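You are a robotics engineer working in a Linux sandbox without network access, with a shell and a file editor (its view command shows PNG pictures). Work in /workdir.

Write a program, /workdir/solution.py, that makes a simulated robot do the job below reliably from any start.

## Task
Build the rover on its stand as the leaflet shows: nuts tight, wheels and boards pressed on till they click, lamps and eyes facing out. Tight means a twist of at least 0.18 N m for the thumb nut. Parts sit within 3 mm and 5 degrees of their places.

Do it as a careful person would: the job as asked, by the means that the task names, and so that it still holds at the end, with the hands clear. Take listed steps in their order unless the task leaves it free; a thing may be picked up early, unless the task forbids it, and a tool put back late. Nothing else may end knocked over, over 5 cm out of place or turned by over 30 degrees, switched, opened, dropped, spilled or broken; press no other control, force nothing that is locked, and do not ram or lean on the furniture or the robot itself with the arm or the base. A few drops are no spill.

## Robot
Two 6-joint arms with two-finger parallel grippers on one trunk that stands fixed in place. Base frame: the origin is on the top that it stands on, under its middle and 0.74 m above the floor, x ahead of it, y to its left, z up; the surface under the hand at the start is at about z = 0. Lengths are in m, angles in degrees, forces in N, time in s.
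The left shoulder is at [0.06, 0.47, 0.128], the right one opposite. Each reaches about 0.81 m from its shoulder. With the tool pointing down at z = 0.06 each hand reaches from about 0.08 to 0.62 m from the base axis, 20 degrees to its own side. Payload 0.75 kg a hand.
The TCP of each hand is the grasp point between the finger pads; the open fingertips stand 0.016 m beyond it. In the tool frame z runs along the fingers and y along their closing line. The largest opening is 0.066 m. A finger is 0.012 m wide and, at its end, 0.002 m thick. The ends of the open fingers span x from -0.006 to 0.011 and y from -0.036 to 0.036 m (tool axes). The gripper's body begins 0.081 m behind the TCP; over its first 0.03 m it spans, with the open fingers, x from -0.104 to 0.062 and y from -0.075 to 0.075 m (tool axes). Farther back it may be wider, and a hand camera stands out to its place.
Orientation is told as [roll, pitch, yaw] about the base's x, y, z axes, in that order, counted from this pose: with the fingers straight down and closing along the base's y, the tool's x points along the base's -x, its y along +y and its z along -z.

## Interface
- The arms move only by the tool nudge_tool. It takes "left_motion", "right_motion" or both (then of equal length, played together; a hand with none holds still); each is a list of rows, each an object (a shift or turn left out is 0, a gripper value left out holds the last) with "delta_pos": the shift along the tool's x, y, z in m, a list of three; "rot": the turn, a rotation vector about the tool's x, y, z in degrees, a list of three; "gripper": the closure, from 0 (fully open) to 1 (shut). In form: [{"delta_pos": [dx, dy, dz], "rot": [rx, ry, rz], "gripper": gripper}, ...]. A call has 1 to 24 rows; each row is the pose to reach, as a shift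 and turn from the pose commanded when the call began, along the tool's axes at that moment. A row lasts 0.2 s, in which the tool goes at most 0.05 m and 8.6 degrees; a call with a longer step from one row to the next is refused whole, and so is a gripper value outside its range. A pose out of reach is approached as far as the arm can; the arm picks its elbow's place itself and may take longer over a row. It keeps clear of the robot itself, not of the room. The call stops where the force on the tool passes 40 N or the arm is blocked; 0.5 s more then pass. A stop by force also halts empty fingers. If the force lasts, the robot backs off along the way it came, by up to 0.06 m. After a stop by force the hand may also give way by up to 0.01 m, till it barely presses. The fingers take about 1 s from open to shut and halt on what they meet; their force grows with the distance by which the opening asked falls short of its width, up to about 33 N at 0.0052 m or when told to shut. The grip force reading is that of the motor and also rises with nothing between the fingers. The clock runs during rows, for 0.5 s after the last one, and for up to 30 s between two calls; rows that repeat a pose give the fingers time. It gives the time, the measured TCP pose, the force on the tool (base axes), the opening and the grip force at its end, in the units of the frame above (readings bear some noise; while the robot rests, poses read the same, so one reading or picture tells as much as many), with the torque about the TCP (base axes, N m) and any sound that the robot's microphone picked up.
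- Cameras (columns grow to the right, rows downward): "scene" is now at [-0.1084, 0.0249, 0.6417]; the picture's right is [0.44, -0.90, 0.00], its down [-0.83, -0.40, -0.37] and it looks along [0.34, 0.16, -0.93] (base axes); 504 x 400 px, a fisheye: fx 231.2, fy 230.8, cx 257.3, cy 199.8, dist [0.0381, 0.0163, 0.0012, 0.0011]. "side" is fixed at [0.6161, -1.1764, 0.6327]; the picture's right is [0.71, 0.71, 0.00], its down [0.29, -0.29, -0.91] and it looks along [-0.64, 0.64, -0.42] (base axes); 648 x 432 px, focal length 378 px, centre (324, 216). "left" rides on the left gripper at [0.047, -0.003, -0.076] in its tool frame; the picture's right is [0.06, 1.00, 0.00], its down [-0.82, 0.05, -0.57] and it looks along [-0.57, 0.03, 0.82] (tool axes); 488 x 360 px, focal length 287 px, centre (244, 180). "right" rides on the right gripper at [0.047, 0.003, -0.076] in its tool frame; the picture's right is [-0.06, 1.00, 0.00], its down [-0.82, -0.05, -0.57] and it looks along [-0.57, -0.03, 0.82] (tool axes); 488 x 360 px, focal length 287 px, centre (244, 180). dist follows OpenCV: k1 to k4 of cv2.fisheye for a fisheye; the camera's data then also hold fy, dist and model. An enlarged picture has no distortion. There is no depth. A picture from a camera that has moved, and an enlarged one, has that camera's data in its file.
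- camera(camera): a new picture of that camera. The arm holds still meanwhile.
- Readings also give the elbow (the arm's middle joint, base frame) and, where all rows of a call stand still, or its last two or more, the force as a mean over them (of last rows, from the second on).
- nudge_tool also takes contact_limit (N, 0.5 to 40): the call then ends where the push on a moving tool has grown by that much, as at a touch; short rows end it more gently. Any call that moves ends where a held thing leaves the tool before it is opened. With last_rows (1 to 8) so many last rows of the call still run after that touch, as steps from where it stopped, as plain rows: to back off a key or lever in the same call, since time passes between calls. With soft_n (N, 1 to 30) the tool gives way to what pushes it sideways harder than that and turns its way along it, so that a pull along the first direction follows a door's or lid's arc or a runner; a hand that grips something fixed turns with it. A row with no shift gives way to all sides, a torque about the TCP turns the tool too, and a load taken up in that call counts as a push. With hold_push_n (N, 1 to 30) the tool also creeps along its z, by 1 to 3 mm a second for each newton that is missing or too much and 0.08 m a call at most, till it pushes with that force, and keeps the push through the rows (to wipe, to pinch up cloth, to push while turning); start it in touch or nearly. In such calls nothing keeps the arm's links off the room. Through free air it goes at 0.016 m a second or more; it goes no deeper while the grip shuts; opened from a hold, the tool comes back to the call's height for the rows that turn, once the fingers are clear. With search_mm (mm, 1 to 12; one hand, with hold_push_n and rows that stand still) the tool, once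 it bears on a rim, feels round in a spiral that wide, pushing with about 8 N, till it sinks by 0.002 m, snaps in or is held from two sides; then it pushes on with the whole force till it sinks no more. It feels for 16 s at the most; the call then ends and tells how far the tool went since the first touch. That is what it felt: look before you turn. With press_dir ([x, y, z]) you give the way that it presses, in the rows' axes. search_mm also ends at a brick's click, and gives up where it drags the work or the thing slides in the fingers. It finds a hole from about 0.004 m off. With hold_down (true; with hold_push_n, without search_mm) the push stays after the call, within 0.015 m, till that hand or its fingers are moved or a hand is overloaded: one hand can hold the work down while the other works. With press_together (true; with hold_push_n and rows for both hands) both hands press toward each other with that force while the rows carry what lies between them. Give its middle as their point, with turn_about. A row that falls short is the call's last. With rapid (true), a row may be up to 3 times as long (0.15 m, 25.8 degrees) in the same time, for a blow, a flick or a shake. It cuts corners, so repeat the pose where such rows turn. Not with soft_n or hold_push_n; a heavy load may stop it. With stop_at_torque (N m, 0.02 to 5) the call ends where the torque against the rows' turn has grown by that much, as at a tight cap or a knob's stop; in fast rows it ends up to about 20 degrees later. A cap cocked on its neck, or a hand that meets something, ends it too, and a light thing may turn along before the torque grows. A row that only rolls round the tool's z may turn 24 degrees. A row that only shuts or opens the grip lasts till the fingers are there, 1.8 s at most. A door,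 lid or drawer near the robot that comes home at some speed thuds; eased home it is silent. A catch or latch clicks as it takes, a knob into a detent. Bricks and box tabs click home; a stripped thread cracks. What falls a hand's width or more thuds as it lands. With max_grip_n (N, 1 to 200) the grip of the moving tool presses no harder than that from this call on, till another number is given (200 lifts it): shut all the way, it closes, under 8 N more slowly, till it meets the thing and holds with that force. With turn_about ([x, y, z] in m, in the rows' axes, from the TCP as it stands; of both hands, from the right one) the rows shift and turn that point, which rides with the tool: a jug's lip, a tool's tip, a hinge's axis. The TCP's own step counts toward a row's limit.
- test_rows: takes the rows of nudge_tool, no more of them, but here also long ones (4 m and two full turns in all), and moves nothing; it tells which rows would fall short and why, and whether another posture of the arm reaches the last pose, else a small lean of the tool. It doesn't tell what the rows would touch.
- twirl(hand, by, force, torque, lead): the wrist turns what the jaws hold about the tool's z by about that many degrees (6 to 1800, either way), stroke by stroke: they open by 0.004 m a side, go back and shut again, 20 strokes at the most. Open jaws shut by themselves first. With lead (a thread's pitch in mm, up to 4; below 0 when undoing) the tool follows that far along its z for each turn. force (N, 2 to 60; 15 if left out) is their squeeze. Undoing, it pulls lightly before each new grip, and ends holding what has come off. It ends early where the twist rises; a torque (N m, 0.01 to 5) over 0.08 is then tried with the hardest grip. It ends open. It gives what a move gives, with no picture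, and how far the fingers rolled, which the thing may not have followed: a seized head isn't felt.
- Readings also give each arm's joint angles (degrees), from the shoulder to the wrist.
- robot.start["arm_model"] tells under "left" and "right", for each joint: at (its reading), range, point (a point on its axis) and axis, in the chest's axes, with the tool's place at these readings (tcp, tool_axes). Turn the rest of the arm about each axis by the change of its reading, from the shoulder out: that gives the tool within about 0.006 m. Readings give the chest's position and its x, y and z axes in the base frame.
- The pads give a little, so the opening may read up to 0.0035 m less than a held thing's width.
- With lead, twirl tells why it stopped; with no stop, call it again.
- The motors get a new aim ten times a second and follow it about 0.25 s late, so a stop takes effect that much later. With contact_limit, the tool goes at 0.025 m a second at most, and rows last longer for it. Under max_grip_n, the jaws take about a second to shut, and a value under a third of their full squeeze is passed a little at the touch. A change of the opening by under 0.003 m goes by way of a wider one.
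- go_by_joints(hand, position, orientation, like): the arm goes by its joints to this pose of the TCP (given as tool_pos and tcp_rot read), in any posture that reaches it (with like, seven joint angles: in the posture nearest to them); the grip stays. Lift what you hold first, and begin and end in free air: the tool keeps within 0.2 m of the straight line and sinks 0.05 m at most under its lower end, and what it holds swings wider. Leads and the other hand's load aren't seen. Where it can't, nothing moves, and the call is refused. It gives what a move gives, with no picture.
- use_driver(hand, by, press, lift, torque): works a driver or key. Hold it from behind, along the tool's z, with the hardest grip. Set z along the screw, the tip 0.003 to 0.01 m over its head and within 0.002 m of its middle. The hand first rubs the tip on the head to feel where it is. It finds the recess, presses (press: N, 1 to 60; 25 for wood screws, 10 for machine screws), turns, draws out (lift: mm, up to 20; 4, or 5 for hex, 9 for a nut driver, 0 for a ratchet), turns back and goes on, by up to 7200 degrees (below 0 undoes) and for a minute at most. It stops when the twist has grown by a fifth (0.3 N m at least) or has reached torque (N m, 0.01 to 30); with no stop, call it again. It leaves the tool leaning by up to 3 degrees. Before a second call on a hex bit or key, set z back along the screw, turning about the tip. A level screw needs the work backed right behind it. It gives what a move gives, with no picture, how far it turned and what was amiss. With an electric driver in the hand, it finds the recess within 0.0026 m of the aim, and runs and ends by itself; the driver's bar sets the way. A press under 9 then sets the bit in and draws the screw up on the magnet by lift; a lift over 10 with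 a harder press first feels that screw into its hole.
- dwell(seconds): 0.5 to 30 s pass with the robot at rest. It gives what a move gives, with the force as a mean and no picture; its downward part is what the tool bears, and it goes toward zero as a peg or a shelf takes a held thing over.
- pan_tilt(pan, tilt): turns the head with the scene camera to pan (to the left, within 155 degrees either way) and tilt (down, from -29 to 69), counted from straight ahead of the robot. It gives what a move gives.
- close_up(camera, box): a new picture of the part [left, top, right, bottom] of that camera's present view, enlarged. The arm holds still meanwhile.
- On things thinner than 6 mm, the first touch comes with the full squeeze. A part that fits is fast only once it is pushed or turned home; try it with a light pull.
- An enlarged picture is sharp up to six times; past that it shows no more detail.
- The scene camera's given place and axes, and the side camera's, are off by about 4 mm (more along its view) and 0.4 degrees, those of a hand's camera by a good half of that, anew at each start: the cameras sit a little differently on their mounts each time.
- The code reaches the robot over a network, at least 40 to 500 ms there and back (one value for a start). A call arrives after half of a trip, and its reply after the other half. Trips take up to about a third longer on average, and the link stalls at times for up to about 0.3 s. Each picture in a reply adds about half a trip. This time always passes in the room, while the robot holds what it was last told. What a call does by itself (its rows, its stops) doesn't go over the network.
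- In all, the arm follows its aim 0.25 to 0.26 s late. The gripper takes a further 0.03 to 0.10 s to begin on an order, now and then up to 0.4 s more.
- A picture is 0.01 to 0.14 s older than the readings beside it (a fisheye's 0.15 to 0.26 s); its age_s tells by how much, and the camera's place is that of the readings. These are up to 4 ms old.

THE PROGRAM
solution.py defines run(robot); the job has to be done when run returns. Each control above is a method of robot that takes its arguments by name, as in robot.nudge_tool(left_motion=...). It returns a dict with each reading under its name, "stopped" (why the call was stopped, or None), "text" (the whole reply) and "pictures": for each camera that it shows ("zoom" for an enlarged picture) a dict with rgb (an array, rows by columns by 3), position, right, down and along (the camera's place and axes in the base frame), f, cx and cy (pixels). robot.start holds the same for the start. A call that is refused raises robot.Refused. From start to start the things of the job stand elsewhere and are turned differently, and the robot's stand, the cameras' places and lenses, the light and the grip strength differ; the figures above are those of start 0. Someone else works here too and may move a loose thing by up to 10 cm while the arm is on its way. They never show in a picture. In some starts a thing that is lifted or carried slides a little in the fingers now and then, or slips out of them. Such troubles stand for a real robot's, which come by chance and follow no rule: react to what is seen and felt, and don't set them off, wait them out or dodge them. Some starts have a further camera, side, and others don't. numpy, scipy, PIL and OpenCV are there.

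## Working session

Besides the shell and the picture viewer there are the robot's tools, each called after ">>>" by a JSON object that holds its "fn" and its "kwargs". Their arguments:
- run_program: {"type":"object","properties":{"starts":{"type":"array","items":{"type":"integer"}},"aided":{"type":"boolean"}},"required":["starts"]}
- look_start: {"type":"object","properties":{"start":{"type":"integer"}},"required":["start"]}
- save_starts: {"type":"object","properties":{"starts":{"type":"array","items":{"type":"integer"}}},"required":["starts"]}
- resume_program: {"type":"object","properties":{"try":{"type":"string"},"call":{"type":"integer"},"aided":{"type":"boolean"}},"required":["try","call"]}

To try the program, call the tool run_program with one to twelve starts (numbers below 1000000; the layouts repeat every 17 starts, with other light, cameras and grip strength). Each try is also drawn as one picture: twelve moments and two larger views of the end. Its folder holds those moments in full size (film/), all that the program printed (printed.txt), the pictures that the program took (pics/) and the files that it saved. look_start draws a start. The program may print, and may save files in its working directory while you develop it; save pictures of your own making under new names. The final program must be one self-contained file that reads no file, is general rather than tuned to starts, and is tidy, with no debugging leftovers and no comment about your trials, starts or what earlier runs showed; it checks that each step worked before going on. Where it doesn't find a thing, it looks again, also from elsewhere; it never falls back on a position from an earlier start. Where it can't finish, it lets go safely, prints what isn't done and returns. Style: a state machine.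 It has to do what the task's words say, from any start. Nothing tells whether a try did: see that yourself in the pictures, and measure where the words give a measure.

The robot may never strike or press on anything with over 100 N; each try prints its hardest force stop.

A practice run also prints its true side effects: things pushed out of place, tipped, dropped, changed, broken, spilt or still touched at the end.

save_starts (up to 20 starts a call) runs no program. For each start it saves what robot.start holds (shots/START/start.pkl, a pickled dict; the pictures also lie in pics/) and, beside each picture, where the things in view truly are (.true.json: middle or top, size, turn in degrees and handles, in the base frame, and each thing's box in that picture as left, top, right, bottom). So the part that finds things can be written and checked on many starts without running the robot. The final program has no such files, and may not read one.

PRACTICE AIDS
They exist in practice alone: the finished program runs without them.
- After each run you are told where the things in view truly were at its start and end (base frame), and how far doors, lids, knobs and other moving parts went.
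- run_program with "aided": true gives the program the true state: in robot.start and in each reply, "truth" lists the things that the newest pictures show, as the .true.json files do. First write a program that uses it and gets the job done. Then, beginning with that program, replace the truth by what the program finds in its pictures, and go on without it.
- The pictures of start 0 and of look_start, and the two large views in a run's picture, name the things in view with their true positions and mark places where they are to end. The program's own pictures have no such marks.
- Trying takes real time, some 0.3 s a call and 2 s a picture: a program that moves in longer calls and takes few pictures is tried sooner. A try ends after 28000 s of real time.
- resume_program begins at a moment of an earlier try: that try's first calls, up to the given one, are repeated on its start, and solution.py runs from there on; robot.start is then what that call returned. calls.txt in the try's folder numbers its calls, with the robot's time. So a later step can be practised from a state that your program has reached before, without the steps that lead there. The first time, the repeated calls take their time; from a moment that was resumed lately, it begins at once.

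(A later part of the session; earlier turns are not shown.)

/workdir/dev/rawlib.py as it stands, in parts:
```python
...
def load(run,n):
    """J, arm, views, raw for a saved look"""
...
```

```bash
cd /workdir && cat dev/harness.py dev/lib.py; for f in tools/lg.py tools/st.sh tools/ov.py tools/tr.py tools/sub.py dev/rawlib.py dev/dry.py; do echo "#### $f"; cat $f; done; cat solution.py
```

```text
# development wrapper: logs states, moves and fits; saves overlays and checkpoints for resume_program
import lib,traceback
from lib import *
G=type('G',(),dict(n=0,clock=0.,robot=None,job=None,k=0,f=None,truth=None))
def say(*a):
    if G.f is None: G.f=open('log.txt','a')
    print(f'{G.n:4d} {G.clock:6.0f}',*[' '.join(str(x).split()) for x in a],file=G.f,flush=True)
SKIP=('left_','right_','clock','chest','head pan','left joints','right joints','truth')
def wrapper(): return W
class Wrap:
    def __reduce__(s): return (wrapper,())
    def __getattr__(s,n):
        if n.startswith('__'): raise AttributeError(n)
        if n in('start','Refused'): return getattr(G.robot,n)
        def f(**k):
            G.n+=1
            try: r=getattr(G.robot,n)(**k)
            except G.robot.Refused as e: say('!! refused',n,e);raise
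            G.clock=r.get('clock',G.clock)
            if r.get('truth'): G.truth=r['truth']
            if n not in('camera','close_up','test_rows') or 'heard' in r['text']:
                t=[l for l in r['text'].split('\n') if l and not l.startswith(SKIP) and l!='every row is in reach']
                if t: say('  >>',n,' | '.join(t)[:600])
            return r
        return f
W=Wrap()
def hook(cls,name,after):
    old=getattr(cls,name)
    def new(self,*a,**k):
        if G.job is None: return old(self,*a,**k)
        pre=after(self,None,a,k,True);r=old(self,*a,**k);after(self,(r,pre),a,k,False);return r
    setattr(cls,name,new)
def h_locate(B,r,a,k,before):
    views,bodies,mover=a[:3]
    if before: return mover.local
    fit,first=r;J=G.job;G.k+=1;extra=''
    if J.todo and J.plan and mover is J.part:
        e=untwist(inv(J.seat())@mover.pose);extra=f'| seat {e.round(1)}' if norm(e[:3])<100 else ''
        if mover.parent is J.arm.hand: extra+=f' hold {untwist(mover.local@J.plan.hold).round(1)}'
    say(f'  fit#{G.k}',mover.name,untwist(inv(first)@mover.local).round(1),'m %.2f/%d'%fit.match(),extra)
    for i,v in enumerate(views):
        if not hasattr(v,'im'): v.im=gam(v.rgb);v.file=f'ov/{G.n-len(views)+1+i:04d}_{J.step.part.replace(" ","-") if J.todo else "end"}_{J.state}.jpg'
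    for e in fit.edges:
        for p,b in zip(e.view.project(e.world())[0],e.misses(2.)[1]):
            cv2.circle(e.view.im,tuple((p*16).astype(int).tolist()),11,((0,255,0) if len(bodies)>1 else (0,220,255)) if b>.35 else (255,0,255),-1,cv2.LINE_AA,4)
    for v in views: cv2.imwrite(v.file,v.im[:,:,::-1] if v.camera.rides_on(B.head) else v.im[::-1,::-1,::-1],[1,92])
def h_move(A,r,a,k,before):
    if not before: say('  move',A.side[0],'to',a[0][:3,3].round(),'miss',untwist(inv(a[0])@A.hand.pose).round(1),'F',np.round(A.reply[A.side+'_ft_force']))
def h_push(A,r,a,k,before):
    if before: return A.hand.pose
    say('  push',np.round(a[0]),'went',untwist(inv(r[1])@A.hand.pose).round(1),'F',np.round(A.reply[A.side+'_ft_force']))
def h_grip(A,r,a,k,before):
    if before: return A.hand.pose
    say('  grip',a[0],'->',round(A.opening,1),A.reply[A.side+'_finger_force'],'went',untwist(inv(r[1])@A.hand.pose).round(1))
def h_follow(A,r,a,k,before):
    if before: return A.joints,A.aim,A.trim
    pickle.dump(dict(n=G.n,side=A.side,state=G.job.state,part=G.job.todo and G.job.step.part,before=r[1],postures=np.array(a[0]),aim=A.aim,joints=A.joints,F=A.reply[A.side+'_ft_force'],T=A.reply[A.side+'_wrist_torque'],k=k),open('moves.pkl','ab'))
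hook(Arm,'follow',h_follow)
_roll=Arm.roll
def roll(a,w,opening,**k):
    try: _roll(a,w,opening,**k)
    finally:
        J=G.job;say('  roll','%.1f'%a.joints[5],'lag',(a.aim-a.joints)[5].round(2),'axis',(carry(a.hand.pose,[2.9,0,0])-J.seat()[:3,3]).round(1),'T',a.reply[a.side+'_wrist_torque'][2],round(a.opening,1))
Arm.roll=roll
def _ti(s,*a):
    Exception.__init__(s,*a);say('!! trouble',type(s).__name__,*a)
Trouble.__init__=_ti
def h_refind(B,r,a,k,before):
    if not before: say('  refind',a[0].name,a[0].pose[:3,3].round(1),round(heading(a[0].pose),1),'m %.2f/%d'%r[0].match())
hook(Bench,'refind',h_refind)
hook(Bench,'locate',h_locate);hook(Arm,'move',h_move);hook(Arm,'travel',h_move);hook(Arm,'push',h_push);hook(Arm,'grip',h_grip)
def setstate(J,s):
    J.__dict__['state']=s
    if G.job is not J: return
    say('==',s,J.step.part if J.todo else '',f'yaw {heading(J.part.pose@J.plan.hold):.0f}>{heading(J.seat()@J.plan.hold):.0f} tilt {lean(J.plan.hold):.0f} w {J.plan.grip.width} final {J.plan.final}' if s=='approach' else '')
    pickle.dump(J,open(f'ck/{G.n:04d}.pkl','wb'))
    if G.stop and G.stop(J): raise SystemError('stop')
Job.state=property(lambda J:J.__dict__['state'],setstate)
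_views=Bench.views
def views(B,arm,*a,**k):
    V=_views(B,arm,*a,**k)
    pickle.dump((arm.side,[(cv2.imencode('.png',v.rgb)[1],v.f,v.centre,v.camera.local) for v in V],{b.name:(b.parent and b.parent.name,b.local) for b in B.things},arm.hand.pose,arm.opening,arm.calibration.doubt(arm.joints),G.job.state,G.job.todo and G.job.step.part,G.truth,arm.site and arm.site.name,arm.joints,arm.calibration.state),open(f'raw/{G.n:04d}.pkl','wb'))
    return V
Bench.views=views
SH={}
for nm,(sh,ps) in PACKING.items(): SH[nm]=sh;SH.update({k:v[0] for k,v in ps.items()})
def getshape(k): return SH.get(k)
Shape.__reduce__=lambda s:(getshape,(next((k for k,v in SH.items() if v is s),None),))
def go(robot,resume=None,prep=None,stop=None):
    G.robot=robot;G.stop=stop;t0=time.time()
    for d in('ov','ck','raw'): os.makedirs(d,exist_ok=True)
    if resume:
        J=pickle.load(open(resume,'rb'));G.n=int(resume[-8:-4]);F=Bench(W,J.arms);J.bench.stand.shape=F.stand.shape;J.bench.table.shape=F.table.shape
        J.todo=[s for t in J.todo for s in LEAFLET if s.part==t.part]
        for a in J.arms:
            a.hand.shape=GRIPPER_BODY
            for f,s in zip(a.fingers,(1,-1)): f.shape=finger_shape(s)
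    else: J=Job(W)
    G.job=J
    try:
        if prep: prep(J)
        J.run()
    except Exception as e:
        say('!!',repr(e));G.f.write(traceback.format_exc())
        try:
            W.dwell(seconds=2);r=W.camera(camera='scene');pickle.dump((r,W.camera(camera=J.arm.side)),open('end.pkl','wb'))
        except Exception: pass
        print('FAILED',J.state,J.todo and J.step.part,repr(e))
    print(f'real {time.time()-t0:.0f} left {len(J.todo)}')
import os,glob
os.environ.setdefault('OPENBLAS_NUM_THREADS','1')
for _f in sorted(glob.glob('/workdir/src/*.py')):
    exec(compile(open(_f).read(),_f,'exec'))
import pickle,sys,time
sys.path.insert(0,'/workdir/tools')
from show import tile,gam
cv2.setNumThreads(1)
np.set_printoptions(precision=2,suppress=True,linewidth=200)
def overlay(e,k=2,flip=False):
    im=cv2.resize(gam(e.view.rgb),None,fx=k,fy=k,interpolation=cv2.INTER_CUBIC)
    px=e.view.project(e.world())[0];bel=e.misses(2.)[1] if hasattr(e,'found') else np.ones(len(e))
    for p,b,c in zip(px,bel,e.clear):
        cv2.circle(im,tuple((((p+.5)*k-.5)*16).astype(int).tolist()),int(10+6*k),((0,255,0) if c else (0,200,255)) if b>.35 else (255,0,255),-1,cv2.LINE_AA,4)
    return np.ascontiguousarray(im[::-1,::-1]) if flip else im
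class Rec:
    """robot wrapper that logs every call"""
    def __init__(s,robot): s.r=robot;s.start=robot.start;s.Refused=robot.Refused;s.log=[('start',{},robot.start,None)];s.tag=None
    def __getattr__(s,n):
        if n.startswith('__'): raise AttributeError(n)
        def f(**k):
            r=getattr(s.r,n)(**k);s.log.append((n,k,r,s.tag));return r
        return f
    def save(s): pickle.dump(s.log,open('log.pkl','wb'))
#### tools/lg.py
# usage: lg.py RUN from to [regex]  compact log
import sys,re
a,b=int(sys.argv[2]),int(sys.argv[3]);pat=sys.argv[4] if len(sys.argv)>4 else ''
for l in open(f'/workdir/runs/{sys.argv[1]}/log.txt'):
    m=re.match(r' *(\d+) +(\d+) (.*)',l)
    if m and a<=int(m[1])<=b and re.search(pat,l):
        t=re.sub(r'fit#\d+ ','',m[3]);t=re.sub(r'-0\.(?=[ \]])','0',t);t=re.sub(r'(\d)\.(?=[ \]])',r'\1',t);t=re.sub(r'(?<![\d])0\.(\d)',r'.\1',t);t=t.replace('[ ','[').replace(' ]',']');t=re.sub(r'(left|right) hand \[','H[',t);t=re.sub(r'move . to \[\S+ \S+ (\S+)\] miss',r'mv z\1',t)
        print(m[1],t)
#### tools/st.sh
# usage: st.sh RUN 'state part' ncalls [grep -v pattern]
n=$(grep -m1 "== $2" /workdir/runs/$1/log.txt | awk '{print $1}')
python3 /workdir/tools/lg.py $1 $n $((n+$3)) | grep -v -E "${4:-^[0-9]+ H\[|push}" | sed -E 's/([a-z]) \[[^]]*\] m /\1 m /; s/^([0-9]+) [a-z ]+ m /\1 m /; s/ \| seat / s/; s/ hold / h/' | cut -c1-${5:-125}
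#### tools/ov.py
# usage: ov.py RUN regex|a-b [cols] [scale] [step]  -> tmp/a.png
import sys,glob,re,os,numpy as np
from PIL import Image
from show import tile
F=[]
for run,pat in (x.split(':') for x in sys.argv[1].split('+')):
    fs=sorted(glob.glob(f'/workdir/runs/{run}/ov/*.jpg'));m=re.fullmatch(r'(\d+)-(\d+)',pat);num=lambda f:int(os.path.basename(f)[:4])
    F+=[f for f in fs if (int(m[1])<=num(f)<=int(m[2]) if m else num(f) in map(int,pat.split(',')) if re.fullmatch(r'[\d,]+',pat) else re.search(pat,os.path.basename(f)))]
a=sys.argv[2:]+[None]*3;F=F[::int(a[2] or 1)][:24]
tile([np.array(Image.open(f)) for f in F],[f.split('/')[-3][9:]+' '+os.path.basename(f)[:-4] for f in F],'/workdir/tmp/a.png',int(a[0] or 4),float(a[1] or .8))
#### tools/tr.py
# usage: tr.py RUN from to regex : truth at the looks
import sys,pickle,glob,re,os,numpy as np
a,b=int(sys.argv[2]),int(sys.argv[3]);last=None
for f in sorted(glob.glob(f'/workdir/runs/{sys.argv[1]}/raw/*.pkl')):
    n=int(os.path.basename(f)[:4])
    if a<=n<=b:
        r=pickle.load(open(f,'rb'))
        s='; '.join(f"{t['name'].split()[-1] if len(sys.argv)<6 else t['name']} {' '.join('%g'%round(v*1e3,1) for v in t['centre'])} y{t['yaw']:g} t{t.get('tilt')}" for t in r[8] or [] if re.search(sys.argv[4],t['name']))
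        if s!=last: print(n,r[6],s)
        last=s
#### tools/sub.py
def sub(p,*pairs):
    p='/workdir/'+p;s=open(p).read()
    for a,b in pairs:
        assert a in s,(p,a);s=s.replace(a,b)
    open(p,'w').write(s)
def between(p,a,b,new):
    p='/workdir/'+p;s=open(p).read();i=s.index(a);j=s.index(b,i+1) if b else len(s);open(p,'w').write(s[:i]+new+s[j:])
#### dev/rawlib.py
import harness
from lib import *
_J={}
def load(run,n):
    """J, arm, views, raw for a saved look"""
    if run not in _J:
        f=sorted(glob.glob(f'/workdir/runs/{run}/ck/*.pkl'))[1];J=pickle.load(open(f,'rb'));F=Bench(None,J.arms);J.bench.stand.shape=F.stand.shape;J.bench.table.shape=F.table.shape
        for a in J.arms:
            a.hand.shape=GRIPPER_BODY
            for f,s in zip(a.fingers,(1,-1)): f.shape=finger_shape(s)
        _J[run]=J
    J=_J[run];r=pickle.load(open(f'/workdir/runs/{run}/raw/{n:04d}.pkl','rb'));arm=next(a for a in J.arms if a.side==r[0])
    by={b.name:b for b in J.bench.things+[a.hand for a in J.arms]}
    for k,(p,l) in r[2].items(): by[k].parent=by.get(p);by[k].local=l
    for a in J.arms: a.hand.pose=J.home(a)
    arm.hand.pose=r[3];arm.set_opening(r[4]);arm.site=by.get(r[9]);V=[]
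    for i,(png,f,c,l) in enumerate(r[1]):
        V.append(View(dict(rgb=cv2.imdecode(png,1),f=f,cx=c[0]+.5,cy=c[1]+.5),Body('zoom',arm.camera,l) if i else arm.camera))
    return J,arm,V,r
def looks(run): return [int(os.path.basename(f)[:4]) for f in sorted(glob.glob(f'/workdir/runs/{run}/raw/*.pkl'))]
#### dev/dry.py
# plan every step offline on logged surveys
from lib import *
class Replay:
    def __init__(s,L): s.L=L;s.start=L[0][2];s.i=2
    def camera(s,**k): s.i+=1;return s.L[s.i-1][2]
    close_up=camera
    def test_rows(s,**k): return {'text':'every'}
for st in map(int,sys.argv[1:]):
    L=pickle.load(open(f'/workdir/runs/008_start{st}/log.pkl','rb'));J=Job(Replay(L));J.bench.survey();J.go=lambda *a:None;o=[];t=time.time()
    while J.todo:
        try:
            J.choose();p=J.plan;o.append(f'{J.step.part[:8]}:{heading(J.part.pose@p.hold):.0f}>{heading(J.seat()@p.hold):.0f}/{lean(p.hold):.0f}{"" if p.final else "R"}')
            J.part.parent=p.base;J.part.local=p.seat
            if not p.final and o[-2][-1]!='R': continue
        except Trouble: o.append(J.step.part+':NONE')
        J.part.parent=J.bench.parts.get(J.step.base,J.bench.stand);J.part.local=J.step.seat;J.todo.pop(0)
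    print(st,'%.0fs'%(time.time()-t),' '.join(o))
import sys,os
sys.path.insert(0,'/workdir/dev')
import harness
from lib import *
def prep(J):
    a=J.arm;say=harness.say
    say('wiggle green');a.wiggle(J.hand_at(-4),J.way(),1.2);J.check_hold(J.look(J.part))
    J.release()
    say('regrip');J.todo.insert(0,next(s for s in LEAFLET if s.part=='computer'));g=J.step.grips[0];J.plan=Plan(a,g,g.pose(),J.bench.parts['deck'],J.step.seat,True)
    goal=J.seat()@J.plan.hold;J.look();J.settle(shift(z=16)@goal,.7,3);a.move(goal,3);J.settle(goal,.7,.7);a.grip(0);J.part.attach(a.hand);J.held=J.part.local
    for b in(4,9,-7,4,9): a.move(J.hand_at(-b),1.5,free=False);J.look()
    say('wiggle');a.wiggle(J.hand_at(-5),J.way(),1.2);J.look()
    raise SystemError
def run(robot): harness.go(robot,resume='/workdir/runs/017_start6/ck/0594.pkl',prep=prep)
```

View /workdir/start0/pics/000_scene.png

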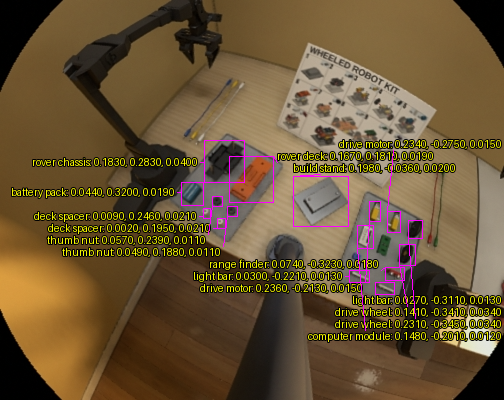

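View /workdir/start0/pics/000_side.png

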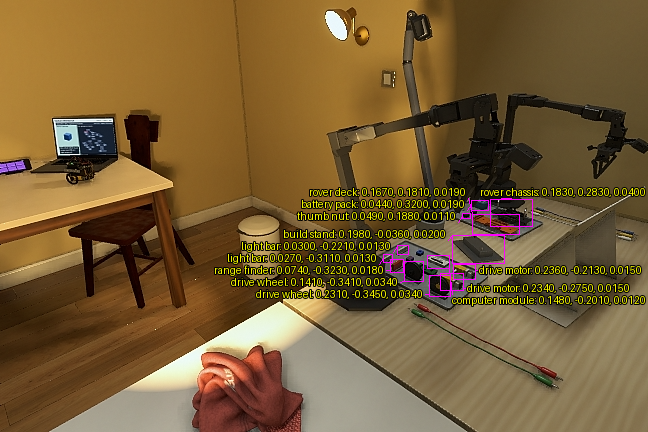

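```bash
cd /workdir && for s in 6 8 13; do echo "## $s"; n=$(grep -m1 "== tighten" runs/018_start$s/log.txt | awk '{print $1}'); [ -n "$n" ] && python3 tools/lg.py 018_start$s $((n-5)) $((n+28)) 'roll|grip|==' | cut -c1-90; done; python3 - <<'E'
import pickle
s=pickle.load(open('/workdir/shots/0/start.pkl','rb'));print(s['arm_model']['left']['range'])
E
grep -h "heard" runs/01[78]*/log.txt | awk '{print $4}' | sort | uniq -c
```

```text
## 6
## 8
## 13
[[-175.0, 175.0], [-104.0, 70.0], [0.0, 0.0], [2.0, 178.0], [-175.0, 175.0], [-105.0, 126.0], [-175.0, 175.0]]
     28 nudge_tool
```

```bash
cd /workdir && for f in $(grep -l "== tighten" runs/01[78]*/log.txt); do r=$(basename $(dirname $f)); echo "## $r"; n=$(grep -m1 "== tighten" $f | awk '{print $1}'); python3 tools/lg.py $r $((n-2)) $((n+24)) 'roll|grip|==' | cut -c1-80 | head -13; done | head -70
```

```text
## 017_start5
437 roll -28.5 lag -1.38 nut [1.8 -.8 -5.3] T .21 23.4
438 roll 29.7 lag .27 nut [.6 1.5 -6] T .02 32.4
439 roll .1 lag .0 nut [-.7 -.5 -5.5] T -.06 24.7
439 == tighten rear nut 
440 roll 25.4 lag -.27 nut [.2 .7 -9.9] T -.01 32.4
441 grip 0 -> 24.4 26.0 went [-.2 0 .4 0 -.1 0]
442 roll 24.6 lag -1.49 nut [.4 .6 -10.4] T .22 24.4
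443 roll 22.4 lag -1.35 nut [.7 .7 -10.5] T .14 24.3
444 roll 20.3 lag -1.25 nut [.7 .5 -10.4] T .06 23.7
445 roll 18.0 lag -.91 nut [.8 .5 -10.6] T .05 23.6
446 roll 15.7 lag -.65 nut [.7 .4 -10.5] T .05 23.3
447 roll 13.4 lag -.29 nut [.6 .5 -10.5] T -.02 23.3
448 roll 11.9 lag -.83 nut [.6 .5 -10.5] T .06 23.1
## 017_start6
391 roll -28.9 lag -1.17 nut [2.4 -1.3 -5.4] T .17 23.3
392 roll 29.4 lag .47 nut [1.1 1.4 -5.9] T .01 32.6
393 roll -6.1 lag .0 nut [-2.2 -.8 -5.4] T -.07 24.8
393 == tighten rear nut 
394 roll 25.4 lag -.33 nut [0 1.6 -6.7] T .02 31.7
395 grip 0 -> 24.5 26.5 went [-1 .2 .9 -.1 .1 .1]
396 roll 24.8 lag -1.97 nut [1.3 1.5 -7.6] T .09 24.5
397 roll 22.8 lag -1.97 nut [1.1 1.1 -7.8] T .2 24.4
398 roll 21.1 lag -2.24 nut [1.1 1 -8] T .12 24.3
399 roll 19.0 lag -2.06 nut [1.2 .9 -8] T .16 24.1
400 roll 16.5 lag -1.54 nut [1.4 .8 -8] T .07 23.9
401 roll 14.2 lag -1.15 nut [1.7 .8 -7.9] T .08 24.1
402 roll 12.2 lag -1.26 nut [1.5 .8 -7.9] T .1 23.4
## 017_start8
396 roll -29.1 lag -1.18 nut [1.9 .1 -6.1] T .17 23.3
397 roll 29.8 lag .16 nut [.4 1.2 -5.1] T -.03 32.1
398 roll -.1 lag .0 nut [-1 .4 -5] T -.03 24.2
398 == tighten rear nut 
399 roll 24.9 lag .02 nut [.5 .6 -5.5] T -.02 32.4
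400 grip 0 -> 24.2 33.1 went [0 .3 .4 0 -.1 .5]
401 roll 24.3 lag -1.37 nut [1.4 .5 -6] T .16 24.2
402 roll 23.5 lag -2.65 nut [1.6 .3 -6.3] T .25 24.2
403 roll 21.4 lag -2.56 nut [1.7 .6 -6.5] T .27 24.2
404 roll 19.3 lag -2.41 nut [1.4 .6 -6.7] T .28 24.2
405 roll 17.1 lag -2.22 nut [.9 .3 -6.8] T .24 24.0
406 roll 15.0 lag -2.0 nut [.8 .6 -7] T .19 24.1
407 roll 12.7 lag -1.74 nut [.2 .5 -7.1] T .18 23.9
```

```bash
cd /workdir && for f in $(grep -l "== tighten" runs/01[78]*/log.txt); do r=$(basename $(dirname $f)); for n in $(grep "== tighten" $f | awk '{print $1}'); do echo "## $r $n"; python3 tools/lg.py $r $((n-1)) $((n+45)) 'roll' | sed -E 's/^[0-9]+ roll (\S+) lag (\S+) .* T (\S+) (\S+)/\1:\2,\3,\4/' | head -24 | tr '\n' ' '; echo; done; done | head -40
```

```text
## 017_start5 439
29.7:.27,.02,32.4 .1:.0,-.06,24.7 25.4:-.27,-.01,32.4 24.6:-1.49,.22,24.4 22.4:-1.35,.14,24.3 20.3:-1.25,.06,23.7 18.0:-.91,.05,23.6 15.7:-.65,.05,23.3 13.4:-.29,-.02,23.3 11.9:-.83,.06,23.1 10.6:-1.46,.18,22.9 9.0:-1.85,.19,22.9 7.0:-1.84,.25,22.9 5.2:-2.21,.23,22.9 3.3:-2.3,.24,22.9 1.5:-2.54,.29,22.9 -.7:-2.28,.34,22.9 -2.3:-2.71,.33,22.9 -4.3:-2.7,.34,22.9 -6.0:-2.95,.41,23.0 
## 017_start5 527
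29.4:.4,.01,32.0 -5.6:.0,-.09,25.2 25.1:-.34,.03,31.9 24.3:-1.37,.07,24.5 22.4:-1.55,.16,24.4 20.6:-1.76,.14,24.2 18.4:-1.56,.13,24.0 16.1:-1.15,.06,24.0 14.1:-1.17,.05,23.3 11.2:-.27,-.06,23.2 10.1:-1.1,.02,23.0 8.8:-1.94,.15,23.0 7.2:-2.25,.21,22.9 5.3:-2.35,.3,22.9 3.6:-2.64,.26,22.9 1.7:-2.7,.31,22.9 -.2:-2.8,.36,22.9 -2.1:-2.95,.38,22.9 -4.0:-3.04,.42,22.9 
## 017_start6 393
29.4:.47,.01,32.6 -6.1:.0,-.07,24.8 25.4:-.33,.02,31.7 24.8:-1.97,.09,24.5 22.8:-1.97,.2,24.4 21.1:-2.24,.12,24.3 19.0:-2.06,.16,24.1 16.5:-1.54,.07,23.9 14.2:-1.15,.08,24.1 12.2:-1.26,.1,23.4 9.8:-.84,.02,22.7 8.4:-1.47,.1,23.1 7.0:-1.97,.21,23.0 5.1:-2.23,.26,23.0 3.2:-2.28,.25,22.9 1.6:-2.74,.26,22.9 -.6:-2.47,.27,22.7 -2.2:-2.92,.3,22.7 -4.1:-3.02,.33,22.7 -5.8:-3.25,.4,22.7 -8.2:-2.84,.3,22.7 -9.7:-3.33,.39,22.7 -11.8:-3.23,.32,22.7 -13.6:-3.4,.44,22.7 
## 017_start6 487
29.6:.21,.06,32.7 -16.9:.0,.03,23.9 24.9:-.16,.04,31.7 24.7:-2.04,.25,23.7 22.5:-1.83,.22,23.7 21.0:-2.29,.21,23.7 19.0:-2.28,.26,23.7 17.2:-2.46,.24,23.7 15.4:-2.66,.3,23.7 13.3:-2.51,.29,23.7 11.3:-2.53,.31,23.8 9.5:-2.62,.34,23.8 7.8:-2.93,.37,23.8 5.9:-3.05,.4,23.8 3.9:-2.99,.39,23.8 1.8:-2.83,.38,24.2 -.3:-2.68,.4,23.9 -2.4:-2.59,.37,24.2 -4.9:-2.13,.33,24.2 -6.7:-2.36,.36,24.3 -8.7:-2.39,.32,24.7 -10.7:-2.37,.29,24.7 -13.3:-1.87,.24,24.7 -15.2:-2.0,.24,24.7 
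## 017_start8 398
29.8:.16,-.03,32.1 -.1:.0,-.03,24.2 24.9:.02,-.02,32.4 24.3:-1.37,.16,24.2 23.5:-2.65,.25,24.2 21.4:-2.56,.27,24.2 19.3:-2.41,.28,24.2 17.1:-2.22,.24,24.0 15.0:-2.0,.19,24.1 12.7:-1.74,.18,23.9 10.5:-1.58,.15,23.3 8.0:-.97,.08,23.4 6.1:-1.14,.03,23.3 4.7:-1.81,.16,22.8 3.0:-2.1,.24,22.7 1.4:-2.51,.31,22.7 -.2:-2.92,.31,22.7 -1.9:-3.23,.38,22.7 -4.1:-2.8,.37,22.7 -5.6:-3.35,.42,22.7 
## 017_start8 487
29.6:.55,.02,32.0 .8:.0,-.03,24.5 25.5:-.75,-.03,32.2 25.1:-2.28,.18,24.3 23.7:-2.69,.27,24.2 21.6:-2.48,.25,24.2 19.5:-2.46,.25,23.8 17.0:-2.04,.17,23.7 15.0:-2.0,.18,23.8 12.8:-1.82,.17,23.8 10.9:-1.94,.13,23.3 8.1:-1.17,.0,23.2 7.0:-2.1,.1,23.1 5.5:-2.36,.26,23.0 4.1:-3.05,.29,22.6 2.2:-3.12,.26,22.6 .1:-3.03,.31,22.6 -1.5:-3.45,.35,22.6 -3.5:-3.48,.42,22.6 
```

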